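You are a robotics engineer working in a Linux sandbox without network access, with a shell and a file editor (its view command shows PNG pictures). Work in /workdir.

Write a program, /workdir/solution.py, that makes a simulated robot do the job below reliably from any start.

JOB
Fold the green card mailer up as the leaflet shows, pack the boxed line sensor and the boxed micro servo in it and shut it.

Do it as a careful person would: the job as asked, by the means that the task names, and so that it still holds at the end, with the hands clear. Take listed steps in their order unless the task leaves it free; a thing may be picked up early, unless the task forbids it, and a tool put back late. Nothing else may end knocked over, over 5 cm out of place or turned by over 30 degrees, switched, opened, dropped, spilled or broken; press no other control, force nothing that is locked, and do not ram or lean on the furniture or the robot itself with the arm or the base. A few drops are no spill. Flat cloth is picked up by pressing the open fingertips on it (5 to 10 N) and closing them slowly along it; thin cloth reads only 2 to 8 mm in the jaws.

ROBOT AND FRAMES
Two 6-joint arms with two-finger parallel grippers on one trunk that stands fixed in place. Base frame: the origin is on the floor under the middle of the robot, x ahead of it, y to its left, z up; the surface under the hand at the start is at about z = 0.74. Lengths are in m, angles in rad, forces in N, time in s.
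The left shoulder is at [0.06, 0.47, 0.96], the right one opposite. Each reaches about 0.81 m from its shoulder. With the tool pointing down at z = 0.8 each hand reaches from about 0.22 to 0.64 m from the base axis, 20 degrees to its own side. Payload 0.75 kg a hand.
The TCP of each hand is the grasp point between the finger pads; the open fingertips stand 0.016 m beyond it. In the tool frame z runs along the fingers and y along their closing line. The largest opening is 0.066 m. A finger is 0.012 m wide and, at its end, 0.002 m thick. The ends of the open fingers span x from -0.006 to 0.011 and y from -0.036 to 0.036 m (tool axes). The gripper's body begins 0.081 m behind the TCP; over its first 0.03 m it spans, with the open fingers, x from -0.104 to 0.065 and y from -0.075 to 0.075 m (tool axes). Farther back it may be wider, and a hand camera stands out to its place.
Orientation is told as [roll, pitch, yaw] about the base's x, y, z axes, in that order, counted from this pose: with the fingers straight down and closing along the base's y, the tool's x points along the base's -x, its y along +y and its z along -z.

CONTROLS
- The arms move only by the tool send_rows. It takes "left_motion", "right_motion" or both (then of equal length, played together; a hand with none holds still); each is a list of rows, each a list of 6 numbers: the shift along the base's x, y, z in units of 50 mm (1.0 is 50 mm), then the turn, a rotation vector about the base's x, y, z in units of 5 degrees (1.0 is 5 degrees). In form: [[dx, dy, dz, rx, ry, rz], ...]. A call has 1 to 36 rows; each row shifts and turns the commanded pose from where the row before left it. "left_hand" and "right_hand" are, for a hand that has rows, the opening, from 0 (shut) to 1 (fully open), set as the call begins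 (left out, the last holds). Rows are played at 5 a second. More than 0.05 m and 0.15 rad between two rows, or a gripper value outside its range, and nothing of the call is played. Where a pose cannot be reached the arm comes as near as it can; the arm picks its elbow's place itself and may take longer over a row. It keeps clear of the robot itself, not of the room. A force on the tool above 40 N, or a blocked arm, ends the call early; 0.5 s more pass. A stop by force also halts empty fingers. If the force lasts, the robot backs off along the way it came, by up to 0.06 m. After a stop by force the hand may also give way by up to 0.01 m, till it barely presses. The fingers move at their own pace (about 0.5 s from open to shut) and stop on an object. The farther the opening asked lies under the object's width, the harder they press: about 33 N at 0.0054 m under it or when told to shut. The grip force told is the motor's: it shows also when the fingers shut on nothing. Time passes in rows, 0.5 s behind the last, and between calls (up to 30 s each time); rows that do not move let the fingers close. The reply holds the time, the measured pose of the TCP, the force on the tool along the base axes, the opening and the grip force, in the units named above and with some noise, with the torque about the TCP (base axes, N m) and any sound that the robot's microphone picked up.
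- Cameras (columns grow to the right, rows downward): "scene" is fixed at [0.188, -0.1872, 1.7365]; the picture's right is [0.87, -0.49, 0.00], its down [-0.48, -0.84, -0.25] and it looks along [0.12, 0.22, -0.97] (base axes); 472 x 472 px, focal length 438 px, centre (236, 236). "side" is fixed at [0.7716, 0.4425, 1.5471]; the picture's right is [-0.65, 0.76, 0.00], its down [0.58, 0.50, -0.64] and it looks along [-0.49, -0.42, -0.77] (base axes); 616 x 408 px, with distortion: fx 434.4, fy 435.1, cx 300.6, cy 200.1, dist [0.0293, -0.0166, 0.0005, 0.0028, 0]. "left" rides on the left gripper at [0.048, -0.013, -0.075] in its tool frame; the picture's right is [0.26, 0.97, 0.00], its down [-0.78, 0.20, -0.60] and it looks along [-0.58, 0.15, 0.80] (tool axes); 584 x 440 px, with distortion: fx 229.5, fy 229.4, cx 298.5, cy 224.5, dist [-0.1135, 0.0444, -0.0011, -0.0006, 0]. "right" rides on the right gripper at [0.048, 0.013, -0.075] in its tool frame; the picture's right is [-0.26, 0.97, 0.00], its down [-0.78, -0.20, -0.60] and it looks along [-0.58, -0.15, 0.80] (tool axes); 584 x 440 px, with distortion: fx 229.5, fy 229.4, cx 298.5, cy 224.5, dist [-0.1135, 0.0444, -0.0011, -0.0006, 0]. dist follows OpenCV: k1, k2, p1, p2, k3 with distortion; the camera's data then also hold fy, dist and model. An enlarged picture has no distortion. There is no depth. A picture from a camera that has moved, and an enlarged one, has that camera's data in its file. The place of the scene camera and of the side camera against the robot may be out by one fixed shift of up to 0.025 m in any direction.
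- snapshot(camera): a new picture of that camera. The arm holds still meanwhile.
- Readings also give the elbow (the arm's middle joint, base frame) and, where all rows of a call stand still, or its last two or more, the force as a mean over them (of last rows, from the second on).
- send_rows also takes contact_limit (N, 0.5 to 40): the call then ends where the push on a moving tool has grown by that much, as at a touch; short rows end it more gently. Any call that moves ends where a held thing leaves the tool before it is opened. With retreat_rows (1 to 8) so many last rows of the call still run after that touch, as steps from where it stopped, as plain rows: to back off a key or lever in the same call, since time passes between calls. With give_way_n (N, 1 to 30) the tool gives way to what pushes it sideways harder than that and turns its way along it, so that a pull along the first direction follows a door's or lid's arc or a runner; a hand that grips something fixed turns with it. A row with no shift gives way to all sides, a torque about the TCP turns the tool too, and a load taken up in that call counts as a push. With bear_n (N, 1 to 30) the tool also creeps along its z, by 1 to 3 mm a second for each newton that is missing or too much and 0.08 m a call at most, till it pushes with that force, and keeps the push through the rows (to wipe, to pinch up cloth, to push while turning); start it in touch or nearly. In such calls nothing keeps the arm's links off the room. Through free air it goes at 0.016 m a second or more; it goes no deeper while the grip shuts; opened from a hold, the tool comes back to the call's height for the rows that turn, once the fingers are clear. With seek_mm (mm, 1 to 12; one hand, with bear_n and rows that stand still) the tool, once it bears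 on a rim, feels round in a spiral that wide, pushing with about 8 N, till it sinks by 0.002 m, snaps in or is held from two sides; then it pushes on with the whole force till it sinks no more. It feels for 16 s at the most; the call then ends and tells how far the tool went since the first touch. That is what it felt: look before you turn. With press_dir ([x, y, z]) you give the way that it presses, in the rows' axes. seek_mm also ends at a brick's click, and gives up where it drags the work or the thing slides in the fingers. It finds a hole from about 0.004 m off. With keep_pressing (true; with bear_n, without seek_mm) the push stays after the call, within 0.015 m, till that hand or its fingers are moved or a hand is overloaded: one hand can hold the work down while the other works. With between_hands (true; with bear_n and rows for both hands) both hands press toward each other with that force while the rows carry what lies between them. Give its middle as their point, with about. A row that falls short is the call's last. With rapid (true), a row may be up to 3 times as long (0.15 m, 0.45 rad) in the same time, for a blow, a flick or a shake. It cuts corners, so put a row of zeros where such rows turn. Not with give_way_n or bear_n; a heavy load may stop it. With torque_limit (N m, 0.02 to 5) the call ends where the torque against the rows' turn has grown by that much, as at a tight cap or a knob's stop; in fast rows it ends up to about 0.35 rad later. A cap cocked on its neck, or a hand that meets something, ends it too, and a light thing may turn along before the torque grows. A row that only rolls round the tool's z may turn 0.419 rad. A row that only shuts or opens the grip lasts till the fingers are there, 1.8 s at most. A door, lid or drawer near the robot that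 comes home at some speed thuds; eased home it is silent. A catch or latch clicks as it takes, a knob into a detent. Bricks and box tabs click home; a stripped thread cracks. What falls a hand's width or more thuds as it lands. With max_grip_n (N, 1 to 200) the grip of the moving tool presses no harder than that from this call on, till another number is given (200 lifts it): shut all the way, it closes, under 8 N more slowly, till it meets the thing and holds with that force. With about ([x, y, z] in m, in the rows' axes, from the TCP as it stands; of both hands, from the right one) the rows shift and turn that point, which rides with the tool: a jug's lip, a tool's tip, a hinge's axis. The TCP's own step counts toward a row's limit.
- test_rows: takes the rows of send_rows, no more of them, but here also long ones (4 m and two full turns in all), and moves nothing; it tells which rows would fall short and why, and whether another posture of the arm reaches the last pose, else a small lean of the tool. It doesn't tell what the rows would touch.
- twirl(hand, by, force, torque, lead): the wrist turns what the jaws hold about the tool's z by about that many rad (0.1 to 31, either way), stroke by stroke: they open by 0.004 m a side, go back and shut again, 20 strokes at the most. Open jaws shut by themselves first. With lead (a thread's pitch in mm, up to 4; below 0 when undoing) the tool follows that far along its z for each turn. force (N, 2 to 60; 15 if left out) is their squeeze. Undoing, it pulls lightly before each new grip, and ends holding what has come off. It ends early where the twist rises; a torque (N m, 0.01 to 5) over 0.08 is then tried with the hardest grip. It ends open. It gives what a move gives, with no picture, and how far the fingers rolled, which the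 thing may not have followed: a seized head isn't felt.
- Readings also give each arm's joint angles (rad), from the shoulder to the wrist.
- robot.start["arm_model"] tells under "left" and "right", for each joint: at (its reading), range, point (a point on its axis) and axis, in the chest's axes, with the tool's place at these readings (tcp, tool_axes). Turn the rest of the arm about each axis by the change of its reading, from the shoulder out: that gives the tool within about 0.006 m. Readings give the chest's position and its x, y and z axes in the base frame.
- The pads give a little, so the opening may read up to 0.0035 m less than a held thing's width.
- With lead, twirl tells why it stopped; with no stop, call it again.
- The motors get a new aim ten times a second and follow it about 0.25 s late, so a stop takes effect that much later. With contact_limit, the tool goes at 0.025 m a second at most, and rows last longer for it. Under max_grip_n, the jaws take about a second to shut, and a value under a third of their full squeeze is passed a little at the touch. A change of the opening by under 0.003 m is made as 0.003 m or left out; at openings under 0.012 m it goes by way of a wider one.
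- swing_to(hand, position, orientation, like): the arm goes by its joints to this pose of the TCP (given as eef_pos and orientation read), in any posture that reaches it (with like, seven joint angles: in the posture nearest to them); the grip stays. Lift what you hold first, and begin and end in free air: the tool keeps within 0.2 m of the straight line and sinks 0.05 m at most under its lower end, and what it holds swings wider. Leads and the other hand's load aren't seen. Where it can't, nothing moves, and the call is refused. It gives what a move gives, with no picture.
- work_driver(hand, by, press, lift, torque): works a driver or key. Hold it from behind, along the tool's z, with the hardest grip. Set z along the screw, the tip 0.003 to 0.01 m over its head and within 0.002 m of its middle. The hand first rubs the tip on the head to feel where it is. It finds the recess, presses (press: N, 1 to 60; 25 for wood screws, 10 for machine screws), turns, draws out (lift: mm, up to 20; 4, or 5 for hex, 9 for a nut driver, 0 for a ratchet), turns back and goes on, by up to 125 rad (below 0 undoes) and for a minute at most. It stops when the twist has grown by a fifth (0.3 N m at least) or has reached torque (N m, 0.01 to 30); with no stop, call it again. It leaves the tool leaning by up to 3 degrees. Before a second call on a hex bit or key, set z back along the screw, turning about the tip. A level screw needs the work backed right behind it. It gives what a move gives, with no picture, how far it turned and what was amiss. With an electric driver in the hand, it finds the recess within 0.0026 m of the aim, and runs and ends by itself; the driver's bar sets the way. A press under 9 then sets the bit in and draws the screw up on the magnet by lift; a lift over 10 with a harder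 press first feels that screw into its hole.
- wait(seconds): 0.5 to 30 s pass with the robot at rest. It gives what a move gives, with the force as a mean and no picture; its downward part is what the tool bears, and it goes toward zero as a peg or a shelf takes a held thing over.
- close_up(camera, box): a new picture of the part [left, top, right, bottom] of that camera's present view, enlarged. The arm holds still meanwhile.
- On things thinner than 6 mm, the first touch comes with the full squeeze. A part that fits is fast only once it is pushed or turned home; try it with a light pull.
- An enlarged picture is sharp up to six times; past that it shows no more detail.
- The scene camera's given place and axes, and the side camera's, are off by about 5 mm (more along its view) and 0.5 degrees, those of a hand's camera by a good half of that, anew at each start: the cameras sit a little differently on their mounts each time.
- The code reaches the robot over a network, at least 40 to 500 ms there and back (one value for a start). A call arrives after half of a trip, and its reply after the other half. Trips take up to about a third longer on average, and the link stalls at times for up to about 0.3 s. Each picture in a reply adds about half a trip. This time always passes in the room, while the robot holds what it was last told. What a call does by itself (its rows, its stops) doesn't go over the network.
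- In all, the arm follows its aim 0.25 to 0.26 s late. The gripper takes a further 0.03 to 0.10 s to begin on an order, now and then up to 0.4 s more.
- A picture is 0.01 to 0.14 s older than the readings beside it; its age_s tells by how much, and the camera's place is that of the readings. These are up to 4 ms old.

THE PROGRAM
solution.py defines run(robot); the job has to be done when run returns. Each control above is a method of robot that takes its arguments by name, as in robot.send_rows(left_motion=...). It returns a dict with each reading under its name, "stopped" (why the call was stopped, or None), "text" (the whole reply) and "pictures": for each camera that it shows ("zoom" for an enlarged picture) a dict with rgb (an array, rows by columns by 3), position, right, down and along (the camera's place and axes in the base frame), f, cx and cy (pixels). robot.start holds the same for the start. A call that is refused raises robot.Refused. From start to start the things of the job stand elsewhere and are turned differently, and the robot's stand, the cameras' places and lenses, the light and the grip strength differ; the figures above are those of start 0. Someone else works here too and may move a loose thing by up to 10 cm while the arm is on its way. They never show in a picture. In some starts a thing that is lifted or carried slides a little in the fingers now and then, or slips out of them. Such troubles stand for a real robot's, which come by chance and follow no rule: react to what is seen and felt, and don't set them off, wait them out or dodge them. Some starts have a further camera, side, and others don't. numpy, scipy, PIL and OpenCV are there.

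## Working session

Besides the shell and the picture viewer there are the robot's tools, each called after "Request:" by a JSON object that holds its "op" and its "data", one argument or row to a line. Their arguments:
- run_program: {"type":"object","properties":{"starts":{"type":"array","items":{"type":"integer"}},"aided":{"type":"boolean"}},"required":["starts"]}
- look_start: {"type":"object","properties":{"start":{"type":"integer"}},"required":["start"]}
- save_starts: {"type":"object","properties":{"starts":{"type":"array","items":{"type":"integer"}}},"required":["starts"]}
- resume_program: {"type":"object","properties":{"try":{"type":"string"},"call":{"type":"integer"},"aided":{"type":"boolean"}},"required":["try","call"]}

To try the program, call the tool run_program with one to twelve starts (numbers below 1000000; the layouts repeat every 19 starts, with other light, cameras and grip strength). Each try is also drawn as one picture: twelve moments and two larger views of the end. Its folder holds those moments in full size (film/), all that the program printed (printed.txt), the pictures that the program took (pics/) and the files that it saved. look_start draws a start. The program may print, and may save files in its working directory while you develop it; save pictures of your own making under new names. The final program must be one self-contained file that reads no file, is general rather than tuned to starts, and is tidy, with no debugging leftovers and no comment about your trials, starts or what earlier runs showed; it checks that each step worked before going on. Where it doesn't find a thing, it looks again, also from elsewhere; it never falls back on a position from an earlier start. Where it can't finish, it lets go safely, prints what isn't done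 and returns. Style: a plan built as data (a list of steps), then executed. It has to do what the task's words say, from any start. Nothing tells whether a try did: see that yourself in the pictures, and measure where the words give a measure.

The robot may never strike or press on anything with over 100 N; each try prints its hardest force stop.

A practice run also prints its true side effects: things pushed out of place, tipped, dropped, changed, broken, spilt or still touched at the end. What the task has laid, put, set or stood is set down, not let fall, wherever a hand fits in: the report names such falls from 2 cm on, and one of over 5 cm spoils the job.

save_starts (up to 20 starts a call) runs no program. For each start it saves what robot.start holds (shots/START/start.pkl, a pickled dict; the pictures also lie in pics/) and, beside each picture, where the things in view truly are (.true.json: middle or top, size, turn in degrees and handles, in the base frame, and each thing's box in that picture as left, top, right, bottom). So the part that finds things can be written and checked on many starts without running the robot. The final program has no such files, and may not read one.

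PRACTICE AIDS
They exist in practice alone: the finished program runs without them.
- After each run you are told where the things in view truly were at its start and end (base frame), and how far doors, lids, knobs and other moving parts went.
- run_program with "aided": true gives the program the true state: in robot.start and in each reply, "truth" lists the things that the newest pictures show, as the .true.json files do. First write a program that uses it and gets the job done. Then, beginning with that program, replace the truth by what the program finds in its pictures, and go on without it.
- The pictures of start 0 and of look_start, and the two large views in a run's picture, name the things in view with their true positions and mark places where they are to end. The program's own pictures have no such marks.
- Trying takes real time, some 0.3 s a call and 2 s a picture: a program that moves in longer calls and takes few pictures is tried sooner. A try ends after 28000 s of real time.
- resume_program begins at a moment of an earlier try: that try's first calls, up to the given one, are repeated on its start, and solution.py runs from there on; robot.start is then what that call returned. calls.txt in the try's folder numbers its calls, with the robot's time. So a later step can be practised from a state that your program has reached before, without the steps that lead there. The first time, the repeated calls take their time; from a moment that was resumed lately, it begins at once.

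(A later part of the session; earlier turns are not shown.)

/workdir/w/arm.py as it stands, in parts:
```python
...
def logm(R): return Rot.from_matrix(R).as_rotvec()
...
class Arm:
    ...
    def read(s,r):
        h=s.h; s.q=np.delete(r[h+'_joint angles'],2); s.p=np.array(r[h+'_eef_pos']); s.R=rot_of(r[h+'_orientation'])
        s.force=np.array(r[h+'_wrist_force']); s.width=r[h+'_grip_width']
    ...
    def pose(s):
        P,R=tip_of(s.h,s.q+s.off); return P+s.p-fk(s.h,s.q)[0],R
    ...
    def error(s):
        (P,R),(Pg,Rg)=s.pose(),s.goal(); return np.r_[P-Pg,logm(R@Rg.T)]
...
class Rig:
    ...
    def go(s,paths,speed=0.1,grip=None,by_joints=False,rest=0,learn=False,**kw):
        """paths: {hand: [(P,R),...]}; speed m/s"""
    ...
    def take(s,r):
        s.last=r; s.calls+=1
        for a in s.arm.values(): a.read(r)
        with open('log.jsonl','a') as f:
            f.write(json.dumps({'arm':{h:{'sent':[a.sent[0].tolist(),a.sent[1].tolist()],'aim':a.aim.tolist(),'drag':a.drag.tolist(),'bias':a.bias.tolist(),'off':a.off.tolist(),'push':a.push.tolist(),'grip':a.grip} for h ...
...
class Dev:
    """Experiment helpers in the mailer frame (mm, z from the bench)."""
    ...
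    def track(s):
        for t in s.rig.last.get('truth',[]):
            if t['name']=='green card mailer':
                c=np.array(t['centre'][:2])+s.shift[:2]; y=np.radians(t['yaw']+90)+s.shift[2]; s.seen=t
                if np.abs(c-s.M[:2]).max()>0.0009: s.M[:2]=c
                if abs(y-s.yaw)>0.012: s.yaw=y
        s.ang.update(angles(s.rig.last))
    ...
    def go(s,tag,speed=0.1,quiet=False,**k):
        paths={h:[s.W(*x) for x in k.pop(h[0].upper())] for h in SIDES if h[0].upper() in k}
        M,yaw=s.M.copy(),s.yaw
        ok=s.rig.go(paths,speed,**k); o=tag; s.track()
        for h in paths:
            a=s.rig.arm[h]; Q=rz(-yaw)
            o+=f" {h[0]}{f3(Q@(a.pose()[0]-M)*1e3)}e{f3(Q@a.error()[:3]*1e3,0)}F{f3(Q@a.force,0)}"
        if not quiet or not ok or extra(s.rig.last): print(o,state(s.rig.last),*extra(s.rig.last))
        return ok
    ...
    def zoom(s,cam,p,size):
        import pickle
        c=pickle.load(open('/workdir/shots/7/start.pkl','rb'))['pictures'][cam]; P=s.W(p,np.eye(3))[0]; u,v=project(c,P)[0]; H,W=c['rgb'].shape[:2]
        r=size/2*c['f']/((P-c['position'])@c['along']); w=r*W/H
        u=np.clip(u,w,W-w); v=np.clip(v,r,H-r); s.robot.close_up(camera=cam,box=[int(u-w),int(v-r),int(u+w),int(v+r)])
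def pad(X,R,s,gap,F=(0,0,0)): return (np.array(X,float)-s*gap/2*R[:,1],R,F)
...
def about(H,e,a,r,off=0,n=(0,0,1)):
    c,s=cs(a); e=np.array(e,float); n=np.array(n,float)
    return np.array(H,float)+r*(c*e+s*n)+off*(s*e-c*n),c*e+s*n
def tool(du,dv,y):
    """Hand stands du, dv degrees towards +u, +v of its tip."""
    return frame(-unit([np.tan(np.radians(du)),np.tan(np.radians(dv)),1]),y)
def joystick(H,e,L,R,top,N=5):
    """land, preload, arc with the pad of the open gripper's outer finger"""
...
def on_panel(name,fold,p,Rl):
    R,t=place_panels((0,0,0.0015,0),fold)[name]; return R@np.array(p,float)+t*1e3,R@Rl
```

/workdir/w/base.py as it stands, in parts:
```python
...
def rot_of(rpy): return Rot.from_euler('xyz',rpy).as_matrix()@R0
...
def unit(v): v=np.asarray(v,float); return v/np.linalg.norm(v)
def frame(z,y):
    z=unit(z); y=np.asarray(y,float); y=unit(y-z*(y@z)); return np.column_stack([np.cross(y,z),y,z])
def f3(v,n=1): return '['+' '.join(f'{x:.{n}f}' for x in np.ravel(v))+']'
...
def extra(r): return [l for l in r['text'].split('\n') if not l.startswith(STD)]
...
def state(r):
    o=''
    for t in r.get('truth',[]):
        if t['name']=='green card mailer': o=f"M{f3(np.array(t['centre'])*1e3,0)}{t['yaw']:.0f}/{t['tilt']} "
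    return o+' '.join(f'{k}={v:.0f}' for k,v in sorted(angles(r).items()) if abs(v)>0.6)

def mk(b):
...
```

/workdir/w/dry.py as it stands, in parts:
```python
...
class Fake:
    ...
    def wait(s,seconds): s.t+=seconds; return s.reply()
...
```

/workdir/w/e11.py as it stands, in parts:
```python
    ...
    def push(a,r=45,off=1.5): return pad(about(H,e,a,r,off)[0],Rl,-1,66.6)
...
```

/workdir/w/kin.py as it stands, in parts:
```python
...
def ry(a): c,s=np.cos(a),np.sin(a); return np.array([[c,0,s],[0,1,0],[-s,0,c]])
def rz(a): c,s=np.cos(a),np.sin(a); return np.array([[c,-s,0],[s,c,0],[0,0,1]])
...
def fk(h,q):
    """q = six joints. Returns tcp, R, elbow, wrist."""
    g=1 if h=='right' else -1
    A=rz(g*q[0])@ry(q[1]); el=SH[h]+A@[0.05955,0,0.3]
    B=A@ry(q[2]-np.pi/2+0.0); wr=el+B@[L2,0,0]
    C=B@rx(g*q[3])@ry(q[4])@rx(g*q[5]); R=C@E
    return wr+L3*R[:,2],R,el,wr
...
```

```bash
cd /workdir && cat runs/012_start7/printed.txt runs/013_start7/printed.txt runs/014_start7/printed.txt runs/015_start7/printed.txt | cut -c1-170; cat w/e6.py
```

```text
near l[-80.0 109.7 9.0]e[-2 -0 -2]F[-3 2 2] r[-9.7 -10.4 8.7]e[0 -0 1]F[-1 -3 0] M[355 10 741]-90/0 
hold5 r[-10.9 -10.3 3.8]e[-1 -0 1]F[-3 -5 10] M[355 11 741]-90/0 
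hold12 r[-10.8 -10.3 3.7]e[-1 -0 1]F[-1 -4 16] M[355 11 741]-90/0 
hold20 r[-10.7 -10.3 3.7]e[-1 -0 1]F[0 -2 25] M[355 11 741]-90/0 
land l[-79.7 108.4 4.7]e[-2 -2 0]F[-3 2 9] M[355 11 741]-90/0 
in2 l[-79.2 108.0 4.7]e[-1 1 0]F[-4 11 10] M[355 11 741]-90/0 
in4 l[-78.6 106.1 4.5]e[-1 -1 -0]F[-2 8 5] M[355 11 741]-90/0 
in6 l[-78.4 105.9 4.5]e[-0 -1 -0]F[-3 14 8] M[355 11 741]-90/0 
arc5 l[-78.6 105.9 6.5]e[-1 -1 -3]F[0 9 -3] M[355 11 741]-90/0 Lfrontear=2
arc10 l[-78.2 105.5 9.5]e[-0 -1 -4]F[-1 9 -3] M[356 11 741]-90/0 Lfrontear=6
arc20 l[-78.8 104.2 18.7]e[-1 0 -3]F[-0 9 -2] M[356 11 741]-90/0 Lfrontear=17
arc30 l[-78.6 101.7 25.3]e[-1 1 -5]F[-2 10 -1] M[356 11 741]-90/0 Lfrontear=25
arc45 l[-78.8 94.0 37.1]e[-1 2 -3]F[-2 8 2] M[356 11 741]-90/0 Lfrontear=41
arc60 l[-78.8 83.7 46.8]e[-1 2 -1]F[-3 8 5] M[356 11 741]-90/0 Lfrontear=57
arc75 l[-78.6 71.7 52.0]e[-1 2 -1]F[-4 6 9] M[356 11 741]-90/0 Lfrontear=72
arc90 l[-78.9 59.2 54.6]e[-1 2 -0]F[-3 4 9] M[356 11 741]-90/0 Lfrontear=87
off l[-76.5 61.5 74.1]e[2 -1 -1]F[2 -3 -1] M[356 11 741]-90/0 Lfrontear=42
M[356 11 741]-90/0 Lfrontear=42
shut l[-75.8 148.7 29.1]e[2 4 1]F[-2 3 2] M[356 11 741]-90/0 Lfrontear=42
to75 l[-77.6 100.4 31.4]e[0 -1 -1]F[-2 4 1] M[356 11 741]-90/0 Lfrontear=77
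  back l[-75.9 131.4 29.8]e[2 -4 2]F[1 -4 -2] M[356 11 741]-90/0 Lfrontear=42
to90 l[-76.3 91.6 31.8]e[2 -1 -3]F[-3 4 1] M[356 11 741]-90/0 Lfrontear=90
  back l[-74.1 131.4 27.6]e[4 -4 -0]F[3 -2 -2] M[356 11 741]-90/0 Lfrontear=46
to90 l[-77.3 93.0 32.1]e[1 0 -2]F[-2 4 2] M[356 11 741]-90/0 Lfrontear=87
  back l[-75.9 130.6 27.6]e[2 -4 -0]F[1 -2 -2] M[356 11 741]-90/0 Lfrontear=52
to110 l[-75.6 82.0 32.3]e[2 1 -1]F[-1 4 2] M[356 11 741]-90/0 Lfrontear=107
  back l[-75.7 131.5 29.9]e[2 -3 2]F[2 -3 -2] M[356 11 741]-90/0 Lfrontear=56
to135 l[-77.6 68.9 24.5]e[0 0 -2]F[-2 4 3] M[356 11 741]-90/0 Lfrontear=133
  back l[-77.0 104.9 28.3]e[1 -4 -0]F[2 -2 -3] M[356 11 741]-90/0 Lfrontear=71
to135 l[-78.0 67.4 25.8]e[-0 -1 -1]F[-2 4 1] M[356 11 741]-90/0 Lfrontear=133
  back l[-75.7 104.3 30.3]e[2 -5 2]F[2 -3 -2] M[356 11 741]-90/0 Lfrontear=72
to135 l[-78.6 67.7 26.0]e[-1 -1 -1]F[-2 3 3] M[356 11 741]-90/0 Lfrontear=132
  back l[-76.9 103.7 27.5]e[1 -5 -1]F[0 -2 -3] M[356 11 741]-90/0 Lfrontear=80
to155 l[-77.5 61.1 17.9]e[1 -0 -0]F[-2 4 2] M[356 11 741]-90/0 Lfrontear=150
  back l[-76.2 99.3 31.3]e[2 -5 -0]F[1 -3 -2] M[356 11 741]-90/0 Lfrontear=83
to175 l[-77.8 57.0 6.5]e[0 -0 -1]F[-1 4 4] M[356 11 741]-90/0 Lfrontear=172
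  back l[-74.9 98.7 33.1]e[3 -5 2]F[2 -3 -1] M[356 11 741]-90/0 Lfrontear=91
to175 l[-76.5 55.8 8.0]e[1 -2 1]F[-1 2 3] M[356 11 741]-90/0 Lfrontear=170
  back l[-76.9 99.6 32.9]e[1 -4 1]F[2 -2 -2] M[356 11 741]-90/0 Lfrontear=102
M[356 11 741]-90/0 Lfrontear=101
shut l[-75.2 148.4 29.5]e[3 3 2]F[-1 3 2] M[356 11 741]-90/0 Lfrontear=42
to120 l[-79.3 76.2 29.6]e[-1 0 -2]F[-1 3 1] M[356 11 741]-90/0 Lfrontear=117
5 real 9.8
  back l[-77.2 109.0 27.2]e[1 -2 0]F[0 -1 -2] M[356 11 741]-90/0 Lfrontear=68
to120 l[-77.3 74.8 29.4]e[1 -1 -2]F[-2 3 2] M[356 11 741]-90/0 Lfrontear=120
15 real 23.5
  back l[-75.0 108.9 25.1]e[3 -2 -2]F[1 -2 0] M[356 11 741]-90/0 Lfrontear=72
to120 l[-78.1 76.4 29.0]e[-0 0 -3]F[-2 4 1] M[356 11 741]-90/0 Lfrontear=118
30 real 42.2
  back l[-77.3 107.3 25.1]e[1 -4 -2]F[1 -1 -0] M[356 11 741]-90/0 Lfrontear=72
to120 l[-74.8 76.5 30.0]e[3 0 -2]F[-2 5 2] M[356 11 741]-90/0 Lfrontear=117
30 real 43.3
  back l[-77.5 107.8 26.5]e[0 -3 -0]F[0 -1 -0] M[356 11 741]-90/0 Lfrontear=72
to120 l[-79.5 76.1 29.5]e[-1 0 -2]F[-3 3 1] M[356 11 741]-90/0 Lfrontear=118
30 real 41.9
  back l[-76.8 108.5 26.2]e[1 -3 -1]F[1 -2 -1] M[356 11 741]-90/0 Lfrontear=72
to120 l[-78.2 75.4 29.5]e[-0 -1 -2]F[-1 4 1] M[356 11 741]-90/0 Lfrontear=119
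30 real 40.5
  back l[-76.2 107.8 27.2]e[2 -4 0]F[1 -2 -1] M[356 11 741]-90/0 Lfrontear=72
near l[179.6 137.1 6.8]e[3 0 -0]F[-0 -1 2] r[171.9 -62.3 9.1]e[2 -2 -1]F[-2 -3 1] M[355 10 741]-90/0 
land l[177.4 138.5 1.0]e[0 2 1]F[-5 3 9] r[172.2 -60.4 5.0]e[2 -0 2]F[4 3 18] M[355 10 742]-90/0 
load l[174.3 130.6 1.0]e[-3 -3 1]F[-2 12 5] M[355 9 742]-90/0 
arc l[147.9 91.1 15.3]e[-29 -40 -4]F[-0 -1 -2] M[355 9 742]-90/0 
arc l[160.6 83.9 41.0]e[-16 -13 -9]F[-5 6 1] M[355 9 742]-90/0 
off l[175.5 138.6 65.9]e[-1 -1 -4]F[6 -4 -1] r[170.2 -60.1 47.4]e[0 -0 -3]F[1 1 -2] M[354 9 742]-90/0 
STOPPED stopped in row 12 (left hand): the force on the tool passed its limit at 40 N (the readings are from after the stop); the commanded pose is now the measured one
pre l[185.1 150.1 44.9]e[-0 -0 -0]F[1 -1 3] r[21.9 -106.8 45.4]e[0 0 0]F[-1 -2 0] M[354 9 742]-90/0  stopped in row 12 (left hand): the force on the tool passed its limit
STOPPED stopped in row 4 (left hand): the force on the tool passed its limit at 40 N (the readings are from after the stop); the commanded pose is now the measured one
in l[199.5 145.7 57.6]e[0 -0 0]F[2 -1 3] r[9.3 -109.2 26.0]e[1 -0 0]F[-1 -0 -1] M[354 9 742]-90/0  stopped in row 4 (left hand): the force on the tool passed its limit at
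STOPPED stopped in row 3 (left hand): the force on the tool passed its limit at 40 N (the readings are from after the stop); the commanded pose is now the measured one
pinch l[206.6 144.9 65.5]e[-0 -0 0]F[-0 -1 1] M[354 9 742]-90/0  stopped in row 3 (left hand): the force on the tool passed its limit at 40 N (the readings are from after
0.0
STOPPED stopped in row 5 (left hand): the force on the tool passed its limit at 40 N (the readings are from after the stop); the commanded pose is now the measured one
crank20 l[216.4 144.7 77.1]e[-0 -0 0]F[-1 0 4] M[354 9 742]-90/0  left hand out of reach, approached as far as the arm can: row 5 (row 5: joint 2 at its end (1 is at the 
crank60 l[116.4 105.1 108.5]e[1 -5 1]F[4 -1 -4] M[354 9 742]-90/0 
crank100 l[38.2 106.7 123.8]e[-0 -3 0]F[3 -1 -3] M[354 9 742]-90/0 
crank130 l[8.6 107.7 116.3]e[14 -2 10]F[0 -1 -2] M[354 9 742]-90/0 
crank150 l[4.6 107.0 114.7]e[29 -3 26]F[1 -0 2] M[354 9 742]-90/0 
ret l[40.5 106.9 124.2]e[-30 -3 2]F[-2 1 2] M[354 9 742]-90/0 
rel l[71.1 108.4 124.7]e[0 -1 2]F[-3 1 3] M[354 9 742]-90/0 
out l[75.6 168.6 123.3]e[5 -3 1]F[3 -1 -3] M[354 9 742]-90/0 
def run(robot):
    d=Dev(robot,run='012_start7'); R=lean(-90,30,(0,1,0))
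    d.go('up',0.15,L=[((-78,80,90),lean(-90,8,(0,1,0))),((-78,150,70),R)],grip={'left':1},quiet=True)
    d.go('shut',0.15,L=[((-78,145,28),R)],grip={'left':0},learn=True,rest=1)
    def at(a,r=33,off=3): c,s=cs(a); return ((-78,89.9+r*c+off*s,1.5+r*s-off*c),R)
    prev=50
    for a,hold in ((120,5),(120,15),(120,30),(120,30),(120,30),(120,30)):
        d.go(f'to{a}',0.06,L=[at(x) for x in np.linspace(max(prev,60),a,5)],rest=1)
        t0=time.time(); d.rig.take(robot.wait(seconds=hold)); print(hold,'real',round(time.time()-t0,1))
        d.go(f'  back',0.08,L=[at(x) for x in np.linspace(a,55,4)],rest=1)
```

```bash
cd /workdir && cat > /tmp/a.py <<'EOF'
import sys
for f in('base','kin','model','arm'): exec(open(f'/workdir/w/{f}.py').read())
for run,a,b in(('015_start7',-8,None),('017_start7',4,None)):
  for l in open(f'/workdir/runs/{run}/log.jsonl').readlines()[a:b]:
    d=json.loads(l); A=d['arm']['left']; r=d['r']; aim=np.array(A['aim']); p,R=fk('left',aim)[:2]
    print(r['time_s'],'aim',f3(p*1e3,0),'sent',f3(np.array(A['sent'][0])*1e3,0),'at',f3(np.array(r['left_eef_pos'])*1e3,0),'rot lag',f3(np.degrees(logm(np.array(A['sent'][1])@R.T))),f3(np.degrees(logm(rot_of(r['left_orientation'])@R.T))),'q',f3(np.delete(r['left_joint angles'],2),2),r['left_grip_width'],extra(r))
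EOF
python3 /tmp/a.py
```

```text
27.6 aim [366 126 853] sent [363 122 856] at [366 124 853] rot lag [-0.1 -1.1 -0.3] [0.8 -1.0 -0.6] q [0.43 0.72 2.03 1.85 1.36 -2.80] 0.0 []
35.3 aim [319 128 838] sent [328 124 839] at [332 126 843] rot lag [-6.5 -74.8 -4.9] [-5.8 -75.8 -5.6] q [0.47 0.71 2.15 1.91 1.39 1.80] 0.0 []
36.5 aim [300 128 821] sent [321 125 834] at [328 125 843] rot lag [-4.4 -53.1 -3.2] [-3.8 -55.0 -3.7] q [0.47 0.71 2.15 1.92 1.39 2.07] 0.0 []
49.6 aim [300 128 821] sent [321 125 834] at [326 125 842] rot lag [-4.4 -53.1 -3.2] [-3.9 -54.4 -3.8] q [0.47 0.72 2.16 1.92 1.40 2.07] 0.0 []
57.6 aim [368 126 850] sent [339 125 844] at [339 124 848] rot lag [3.3 42.8 2.6] [4.0 43.2 2.2] q [0.46 0.71 2.12 1.90 1.40 -1.98] 0.0 []
58.7 aim [401 125 850] sent [370 125 845] at [371 123 853] rot lag [1.0 14.0 0.7] [1.2 13.8 0.2] q [0.42 0.73 2.01 1.85 1.38 -2.19] 0.0 []
60.1 aim [401 125 850] sent [402 124 846] at [402 124 853] rot lag [0.3 0.2 0.2] [0.7 -0.1 -0.5] q [0.39 0.76 1.90 1.80 1.36 -2.35] 0.04 []
61.6 aim [402 187 851] sent [402 187 854] at [407 184 852] rot lag [0.2 -1.2 0.1] [0.7 -1.1 -0.2] q [0.24 0.74 1.96 1.68 1.43 -2.40] 0.04 []
27.7 aim [475 48 784] sent [479 42 796] at [475 46 781] rot lag [-1.7 -2.2 0.2] [1.3 -0.1 -0.0] q [0.54 0.93 1.43 1.52 0.87 2.09] 0.0017 []
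29.6 aim [430 59 831] sent [437 58 841] at [433 54 831] rot lag [-1.6 -2.2 0.8] [0.9 -0.1 1.4] q [0.52 0.83 1.58 1.62 1.08 1.36] 0.002 []
31.6 aim [367 75 854] sent [369 70 861] at [367 71 855] rot lag [-1.6 -2.0 0.2] [-0.1 -0.9 1.2] q [0.57 0.61 1.86 1.57 1.01 0.78] 0.002 []
33.0 aim [323 84 844] sent [325 80 849] at [330 83 849] rot lag [-1.7 -1.8 0.3] [-0.5 -1.6 2.2] q [0.61 0.54 2.06 1.75 0.98 0.47] 0.002 []
34.4 aim [293 91 826] sent [292 89 821] at [308 87 844] rot lag [-0.8 -0.6 0.2] [-2.4 -2.9 2.8] q [0.64 0.53 2.17 1.91 0.99 0.35] 0.0022 []
45.6 aim [293 91 826] sent [292 89 821] at [305 87 842] rot lag [-0.8 -0.6 0.2] [-2.4 -2.4 2.8] q [0.65 0.53 2.17 1.91 1.00 0.35] 0.0022 []
47.5 aim [384 80 844] sent [390 79 843] at [388 80 843] rot lag [-1.0 -0.8 1.0] [1.1 -1.2 1.5] q [0.51 0.71 1.71 1.44 1.13 1.38] 0.002 []
48.9 aim [376 83 844] sent [380 80 851] at [379 82 844] rot lag [-1.7 -2.0 0.5] [1.0 -0.9 1.0] q [0.52 0.70 1.75 1.46 1.13 1.35] 0.0398 []
50.5 aim [382 145 844] sent [387 145 850] at [384 144 845] rot lag [-1.4 -2.1 0.7] [0.7 -1.3 1.1] q [0.38 0.65 1.85 1.38 1.21 1.28] 0.0398 []
52.6 aim [382 145 844] sent [387 145 850] at [384 145 846] rot lag [-1.4 -2.1 0.7] [0.8 -1.4 0.8] q [0.38 0.65 1.85 1.38 1.21 1.28] 0.0398 []
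```

```bash
cd /workdir && cat > w/e12.py <<'EOF'
def run(robot):
    d=Dev(robot,run='018_start7'); H=(-54,30,1.5); e=(-1,0,0); Rh=tool(14,-34,(0,1,0))
    for out,N in((16,11),(16,16)):
        Rl=tool(-out,0,(1,0,0)); land,load,arc=joystick(H,e,59.4,Rl,60,N)
        d.go('to',0.1,L=[(land[0][0]+[0,0,10],Rl)],R=[((25,30,20),Rh)],learn=True,quiet=True)
        d.go('near',L=land[:1],R=[((25,30,12),Rh)],learn=True,rest=1,quiet=True)
        d.zoom('scene',(-90,30,0),0.12)
        def tell(tag):
            a=d.rig.arm['left']; P,R=a.pose(); p=rz(-d.yaw)@(P-0.0333*R[:,1]-d.M)*1e3-H
            print(tag,f"r{np.hypot(p[0],p[2]):.1f} th{np.degrees(np.arctan2(p[2],-p[0])):.1f} e{f3(a.error()[:3]*1e3,0)} F{f3(a.force)} {f3(d.rig.arm['right'].force,0)} a{d.ang.get('front',0):.1f}",state(d.rig.last)[:19])
        d.go('land',0.03,L=land[1:],R=[((25,30,5),Rh),((25,30,5),Rh,(0,0,-22))],rest=1,quiet=True); tell('land')
        d.go('load',0.02,L=load,R=[((25,30,5),Rh,(-N*.5,0,-22))],rest=1,quiet=True); tell('load')
        for a in(10,16,22,28,34,42,50):
            P,dd=about(H,e,a,59.4,1.2); d.go('arc',0.03,L=[pad(P,Rl,-1,66.6,-N*dd)],quiet=True); tell(a)
            if a>15 and d.ang.get('front',0)<3 and 'Fake' not in str(robot): break
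        else:
            if 'Fake' not in str(robot): return
        d.go('to',0.1,L=[(land[0][0]+[0,0,40],Rl)],R=[((25,30,8),Rh)],quiet=True)
EOF
cat w/base.py w/kin.py w/model.py w/arm.py w/e12.py > solution.py; python3 w/dry.py solution.py 018_start7 7
```

```text
sim time 47from 12.5
arc n=2 hands=18.43 l[1.18 0.64 1.53 -0.41 0.85 -0.15]
arc n=2 hands=14.26 l[1.17 0.64 1.52 -0.40 0.86 -0.17]
to n=8 hands=16.74 l[1.22 0.61 1.57 -0.41 0.85 -0.11] r[0.81 1.05 1.00 0.66 0.95 0.49]
arc n=2 hands=18.43 l[1.18 0.64 1.53 -0.41 0.85 -0.15]
arc n=2 hands=14.26 l[1.17 0.64 1.52 -0.40 0.86 -0.17]
to n=8 hands=16.74 l[1.22 0.61 1.57 -0.41 0.85 -0.11] r[0.81 1.05 1.00 0.66 0.95 0.49]
```

Request:
{"op": "resume_program", "data": {
  "try": "018_start7",
  "call": 7,
  "aided": true
}}

```text
start 7: the program ran to its end; ended at 28 s after 12 calls; force stops 0; side effects: post box is still touched; picture: runs/022_start7/film.png
truly, at the start (base frame, m): green card mailer middle [0.355, 0.01, 0.741], turned -90.0 degrees; boxed line sensor middle [0.456, -0.285, 0.748], turned -122.0 degrees; green card mailer inside top [0.359, 0.01, 0.743], turned -90.0 degrees; boxed micro servo middle [0.414, 0.328, 0.748], turned -103.0 degrees; green card mailer left outer wall middle [0.355, 0.133, 0.741], turned to -0.0 degrees (shut 90.0, open 0.0); green card mailer left wall top middle [0.355, 0.166, 0.741], turned to 0.0 degrees (shut 90.0, open 0.0); green card mailer left front ear middle [0.273, 0.124, 0.741], turned to -0.0 degrees (shut 90.0, open 0.0); green card mailer left inner wall middle [0.355, 0.199, 0.741], turned to 0.0 degrees (shut 90.0, open 0.0); green card mailer left back ear middle [0.437, 0.124, 0.741], turned to 0.0 degrees (shut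 90.0, open 0.0); green card mailer right wall top middle [0.355, -0.145, 0.741], turned to 0.0 degrees (shut 90.0, open 0.0); green card mailer right outer wall middle [0.355, -0.113, 0.741], turned to -0.0 degrees (shut 90.0, open 0.0); green card mailer right inner wall middle [0.355, -0.178, 0.741], turned to 0.0 degrees (shut 90.0, open 0.0); green card mailer right front ear middle [0.273, -0.103, 0.741], turned to -0.0 degrees (shut 90.0, open 0.0); green card mailer front wall middle [0.272, 0.01, 0.741], turned to 0.0 degrees (shut 90.0, open 0.0); green card mailer right back ear middle [0.438, -0.103, 0.741], turned to 0.0 degrees (shut 90.0, open 0.0); green card mailer back wall middle [0.439, 0.01, 0.741], turned to -0.0 degrees (shut 90.0, open 0.0)
truly, at the end (base frame, m): green card mailer middle [0.381, 0.011, 0.741], turned -91.0 degrees; boxed line sensor middle [0.456, -0.285, 0.748], turned -122.0 degrees; green card mailer inside top [0.385, 0.011, 0.743], turned -91.0 degrees; boxed micro servo middle [0.414, 0.328, 0.748], turned -103.0 degrees; green card mailer back wall middle [0.465, 0.009, 0.741], turned to 0.0 degrees (shut 90.0, open 0.0); green card mailer left front ear middle [0.302, 0.126, 0.745], turned to 0.1 degrees (shut 90.0, open 0.0); green card mailer left outer wall middle [0.384, 0.134, 0.742], turned to 0.1 degrees (shut 90.0, open 0.0); green card mailer front wall middle [0.298, 0.013, 0.745], turned to 7.1 degrees (shut 90.0, open 0.0); green card mailer left back ear middle [0.466, 0.123, 0.742], turned to 0.1 degrees (shut 90.0, open 0.0); green card mailer left wall top middle [0.385, 0.167, 0.742], turned to 0.9 degrees (shut 90.0, open 0.0); green card mailer lid middle [0.547, 0.007, 0.742], turned to -0.0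 degrees (shut 90.0, open 0.0); green card mailer left inner wall middle [0.386, 0.199, 0.742], turned to -0.0 degrees (shut 90.0, open 0.0); green card mailer right back ear middle [0.461, -0.105, 0.742], turned to 0.1 degrees (shut 90.0, open 0.0); green card mailer right outer wall middle [0.379, -0.112, 0.742], turned to 0.1 degrees (shut 90.0, open 0.0); green card mailer left lid wing middle [0.55, 0.111, 0.742], turned to 0.0 degrees (shut 90.0, open 0.0); green card mailer right front ear middle [0.297, -0.101, 0.745], turned to 0.1 degrees (shut 90.0, open 0.0)
truly, parts that move: green card mailer left outer wall turns from 90 (shut) to 0 (open) degrees: -0 at the start, -0 to 0.1 on the way, 0.1 at the end; green card mailer left wall top turns from 90 (shut) to 0 (open) degrees: 0 at the start, 0 to 0.9 on the way, 0.9 at the end; green card mailer left front ear turns from 90 (shut) to 0 (open) degrees: -0 at the start, -0 to 0.1 on the way, 0.1 at the end; green card mailer left inner wall turns from 90 (shut) to 0 (open) degrees: 0 at the start, 0 to 0 on the way, -0 at the end; green card mailer left back ear turns from 90 (shut) to 0 (open) degrees: 0 at the start, 0 to 0.1 on the way, 0.1 at the end; green card mailer right wall top turns from 90 (shut) to 0 (open) degrees: 0 at the start, 0 to 0.4 on the way, 0.4 at the end; green card mailer right outer wall turns from 90 (shut) to 0 (open) degrees: -0 at the start, -0 to 0.1 on the way, 0.1 at the end; green card mailer right inner wall turns from 90 (shut) to 0 (open) degrees: 0 at the start, 0 to 0 on the way, 0 at the end
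land r61.3 th-2.3 e[1 3 -1] F[-1.0 0.6 5.7] [3 2 24] a0.1 M[381 10 741]-90/0 
load r59.2 th-1.7 e[0 4 -1] F[-18.1 1.5 7.7] [15 4 20] a0.1 M[381 10 741]-90/0 
10 r58.5 th1.4 e[0 5 -8] F[-15.1 -4.3 -2.4] [9 0 20] a3.2 M[381 10 741]-90/0 
16 r58.6 th7.4 e[0 6 -8] F[-15.6 -4.9 -3.2] [12 1 20] a9.3 M[381 10 741]-91/0 
22 r58.9 th11.6 e[-1 5 -10] F[-13.9 -7.1 -2.8] [12 2 19] a13.9 M[382 10 741]-91/0 
28 r58.9 th18.1 e[-3 6 -9] F[-14.5 -3.6 -3.1] [12 1 20] a20.0 M[382 11 741]-91/0 
34 r58.3 th24.2 e[-3 5 -9] F[-13.7 -4.0 -0.8] [12 2 21] a26.1 M[382 11 741]-91/0 
42 r28.8 th80.9 e[40 33 -10] F[0.4 0.6 -2.6] [10 -0 20] a7.1 M[381 11 741]-91/0 
50 r33.1 th78.8 e[33 32 -12] F[0.7 -0.5 -2.0] [10 -0 22] a7.1 M[381 11 741]-91/0
```

```bash
cd /workdir
cat > w/steps.py <<'EOF'
FAKE=lambda d:'Fake' in str(d.robot)
def wing_grasp(f,b,l,w,be=0,r=28):
    P,R=on_panel('Lwing',{'back':b,'lid':l,'Lwing':w},(180,81.85+r,0),rz(np.radians(-be))@frame((0,-1,0),(0,0,1)))
    H=np.array([-54,0,1.5]); Q=ry(np.radians(-f)); return H+Q@(P-H),Q@R
def sweep(fn,a,b,n=4): return [fn(*(np.array(a)+(np.array(b)-np.array(a))*t)) for t in np.linspace(0,1,n+1)[1:]]
def pin(u,v,R,F,z=5): return [((u,v,z),R),((u,v,z),R,(0,0,-F))]
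def wing_lift(d):
    Rh=tool(-25,-22,(0,1,0)); Rl=tool(0,14,(0,1,0)); H=(177,81.85,1.5); e=(0,1,0); N=10
    land,load,arc=joystick(H,e,50.45,Rl,75,N)
    d.go('to',0.2,L=[(land[0][0]+[0,0,80],Rl)],R=[((174,-45,80),Rh)],by_joints=True,grip={'right':0,'left':1},learn=True,quiet=True)
    d.go('to',0.1,L=[(land[0][0]+[0,0,8],Rl)],R=[((174,-45,18),Rh)],learn=True,rest=1,quiet=True)
    d.go('near',L=land[:1],R=[((174,-45,10),Rh)],learn=True,rest=1,quiet=True)
    d.zoom('scene',(170,70,0),0.12)
    d.go('land',0.03,L=land[1:],R=pin(174,-45,Rh,24),rest=1,quiet=True)
    d.go('load',0.02,L=load,R=[((174,-45,5),Rh,(0,N/2,-24))],rest=1)
    d.go('arc',0.04,L=arc)
    d.go('off',0.1,L=[pad((177,100,70),Rl,1,66.6),((177,140,70),Rl)],R=[((174,-45,8),Rh),((174,-45,50),Rh)],quiet=True)
    return 32 if FAKE(d) else d.ang.get('Llidwing',0)
def break_front(d,w):
    Rh=tool(0,-35,(-1,0,0)); g=wing_grasp
    d.go('turn',0.2,L=[(g(0,0,0,w,0,90)[0]+[0,0,40],g(0,0,0,w)[1])],R=[((-76,0,45),Rh)],by_joints=True,grip={'left':0.35},quiet=True,learn=True)
    d.go('pre',0.15,L=[g(0,0,0,w,0,70)],R=[((-76,0,14),Rh)],learn=True,rest=1,quiet=True)
    d.go('in',0.06,L=[g(0,0,0,w)],R=pin(-76,0,Rh,20),rest=1)
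    d.go('pinch',L=[g(0,0,0,w)],grip={'left':0},rest=3,quiet=True); print(d.rig.arm['left'].width)
    d.zoom('scene',(20,0,40),0.14)
    d.go('f25',0.1,L=sweep(g,(0,0,0,w),(25,12,3,15)))
    d.go('f68',0.15,L=sweep(g,(25,12,3,15),(68,8,2,10)))
    d.go('f0',0.15,L=sweep(g,(68,8,2,10),(0,8,2,25),6))
def crank_back(d):
    Rh=tool(0,-35,(-1,0,0)); Rp=tool(-22,-38,(-1,0,0)); g=wing_grasp; u,v=-12,-40
    d.go('repin',0.1,R=[((-76,0,8),Rh),((-66,0,45),Rh),((u,v,30),Rp),((u,v,14),Rp)],learn=True)
    d.go('pin',0.05,R=pin(u,v,Rp,22),rest=1,quiet=True)
    d.go('b55',0.1,L=sweep(g,(0,8,2,25,0),(0,28,12,15,4))+sweep(g,(0,28,12,15,4),(0,55,6,8,10)))
    du=395-d.M[0]*1e3; s=np.array([du,0,0]); P,R=g(0,55,6,8,10)
    d.go('drag',0.05,L=[(P,R),(P+s,R)],R=[((u,v,5),Rp,(0,0,-8)),((u+du,v,5),Rp,(3,0,-8))],rest=1)
    def gn(b,l,w,be,N): P,R=g(0,b,l,w,be); return P,R,-N*unit([P[0]-54,0,P[2]])
    d.go('b105',0.1,L=sweep(gn,(55,6,8,10,0),(102,6,0,20,8),5),R=[((u,v,5),Rp,(0,0,-22))],rest=1)
    d.go('leave',0.15,R=[((u,v,10),Rp),((u-25,v-40,45),Rp),((-60,-230,110),tool(-10,-20,(-1,0,0)))])
    d.go('b125',0.08,L=sweep(gn,(102,6,0,20,8),(125,7,0,26,3)))
    d.go('b147',0.08,L=sweep(gn,(125,7,0,26,3),(147,8,0,32,0)),rest=1)
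    d.zoom('side',(20,0,30),0.2)
    d.rig.take(d.robot.wait(seconds=10)); print(state(d.rig.last))
    d.go('ret',0.1,L=sweep(gn,(147,8,0,32,0),(125,7,0,26,3))+sweep(gn,(125,7,0,26,3),(88,2,0,15,2)))
    d.go('rel',0.1,L=[g(0,88,2,0,15)],grip={'left':0.8},rest=2,quiet=True)
    d.go('out',0.1,L=[g(0,88,2,0,15,90)],quiet=True)
    d.zoom('side',(30,0,60),0.22); d.rig.take(d.robot.wait(seconds=0.5)); print(state(d.rig.last))
EOF
cat > w/e13.py <<'EOF'
def run(robot):
    d=Dev(robot); w=wing_lift(d)
    if w<25: return
    break_front(d,w); crank_back(d)
EOF
cat > w/mk.sh <<'EOF'
#!/bin/bash
# usage: w/mk.sh eN [run call]
cd /workdir; cat w/base.py w/kin.py w/model.py w/arm.py w/steps.py w/$1.py > solution.py; shift; python3 w/dry.py solution.py "$@"
EOF
chmod +x w/mk.sh
python3 - <<'EOF'
s=open('/workdir/w/arm.py').read()
s=s.replace("""        ok=s.rig.go(paths,speed,**k); o=tag; s.track()""","""        ok=s.rig.go(paths,speed,**k); o=tag; s.track()
        if tag=='drag' and 'Fake' in str(s.robot):
            s.M[0]=0.395
            for t in s.rig.last['truth']:
                if t['name']=='green card mailer': t['centre'][0]=0.395-s.shift[0]""")
open('/workdir/w/arm.py','w').write(s)
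EOF
V=-v w/mk.sh e13
```

```text
to n=8  l[0.60 0.88 0.91 0.14 1.19 0.58] r[0.77 0.80 1.19 -0.09 0.61 0.71]
to n=5  l[0.60 0.98 0.96 0.15 1.04 0.55] r[0.77 0.91 1.20 -0.09 0.48 0.72]
near n=2  l[0.60 0.99 0.96 0.16 1.03 0.54] r[0.77 0.93 1.20 -0.10 0.47 0.72]
land n=11  l[0.60 1.00 0.96 0.16 1.02 0.54] r[0.77 0.94 1.20 -0.10 0.46 0.72]
load n=5  l[0.61 1.01 0.95 0.16 1.02 0.55] r[0.77 0.94 1.20 -0.10 0.46 0.72]
arc n=9  l[0.66 1.04 0.71 0.13 1.21 0.65]
off n=12  l[0.54 0.82 1.10 0.16 1.07 0.49] r[0.77 0.85 1.20 -0.09 0.54 0.71]
turn n=27  l[0.28 0.77 1.50 1.17 1.01 2.68] r[1.04 0.58 1.80 0.89 0.39 -1.36]
pre n=3  l[0.31 0.90 1.45 1.23 0.96 2.60] r[1.04 0.65 1.79 1.05 0.35 -1.53]
in n=12  l[0.38 0.98 1.36 1.27 0.91 2.62] r[1.04 0.68 1.79 1.10 0.34 -1.58]
pinch n=4  l[0.38 0.98 1.36 1.27 0.91 2.62]
f25 n=7  l[0.38 0.69 1.82 1.81 1.06 1.54]
f68 n=6  l[0.51 0.30 2.31 2.07 1.18 0.71]
f0 n=11 table=11.08 l[0.37 0.94 1.48 1.50 0.94 2.26]
repin n=18 q4=0.13 lim=-0.03 r[0.99 0.62 1.95 2.54 0.18 -3.05]
pin n=10 q4=0.19 lim=-0.08 r[0.99 0.65 1.94 2.60 0.19 -3.11]
b55 n=8  l[0.37 0.75 1.78 1.67 1.13 1.21]
drag n=10 q4=0.17 lim=-0.08 l[0.34 0.83 1.59 1.60 1.14 1.33] r[0.91 0.69 1.83 2.11 0.18 -2.68]
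Traceback (most recent call last):
  File "/workdir/w/dry.py", line 47, in <module>
    with contextlib.redirect_stdout(io.StringIO()): G['run'](r)
                                                    ~~~~~~~~^^^
  File "<string>", line 339, in run
  File "<string>", line 324, in crank_back
  File "<string>", line 257, in go
KeyError: 'truth'
```

```bash
cd /workdir; ls w; ls runs | tail -30; wc -l w/*.py
```

```text
D.pkl
arm.py
base.py
blank.png
cal.py
cal0.pkl
cal7.pkl
dry.py
e1.py
e10.py
e11.py
e12.py
e13.py
e2.py
e3.py
e4.py
e5.py
e6.py
e7.py
e8.py
e9.py
kin.py
leaf.png
m.png
m1.png
m2.png
mk.sh
model.py
mont.py
rect.png
steps.py
t.py
t2.py
t3.py
t4.py
vis.py
002_start17
003_start0
004_start0
005_start0
006_start0
007_start0
008_start0
009_start7
010_start0
010_start7
011_start7
012_start7
013_start7
014_start7
015_start7
016_start7
017_start7
018_start7
019_start7
020_start7
021_start7
022_start7
  131 w/arm.py
   77 w/base.py
   55 w/cal.py
   48 w/dry.py
   14 w/e1.py
   16 w/e10.py
   19 w/e11.py
   18 w/e12.py
    4 w/e13.py
   18 w/e2.py
   11 w/e3.py
   16 w/e4.py
   25 w/e5.py
   10 w/e6.py
   31 w/e7.py
   21 w/e8.py
   24 w/e9.py
   30 w/kin.py
   51 w/model.py
   10 w/mont.py
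   46 w/steps.py
   22 w/t.py
   13 w/t2.py
   25 w/t3.py
    7 w/t4.py
   54 w/vis.py
  796 total
```

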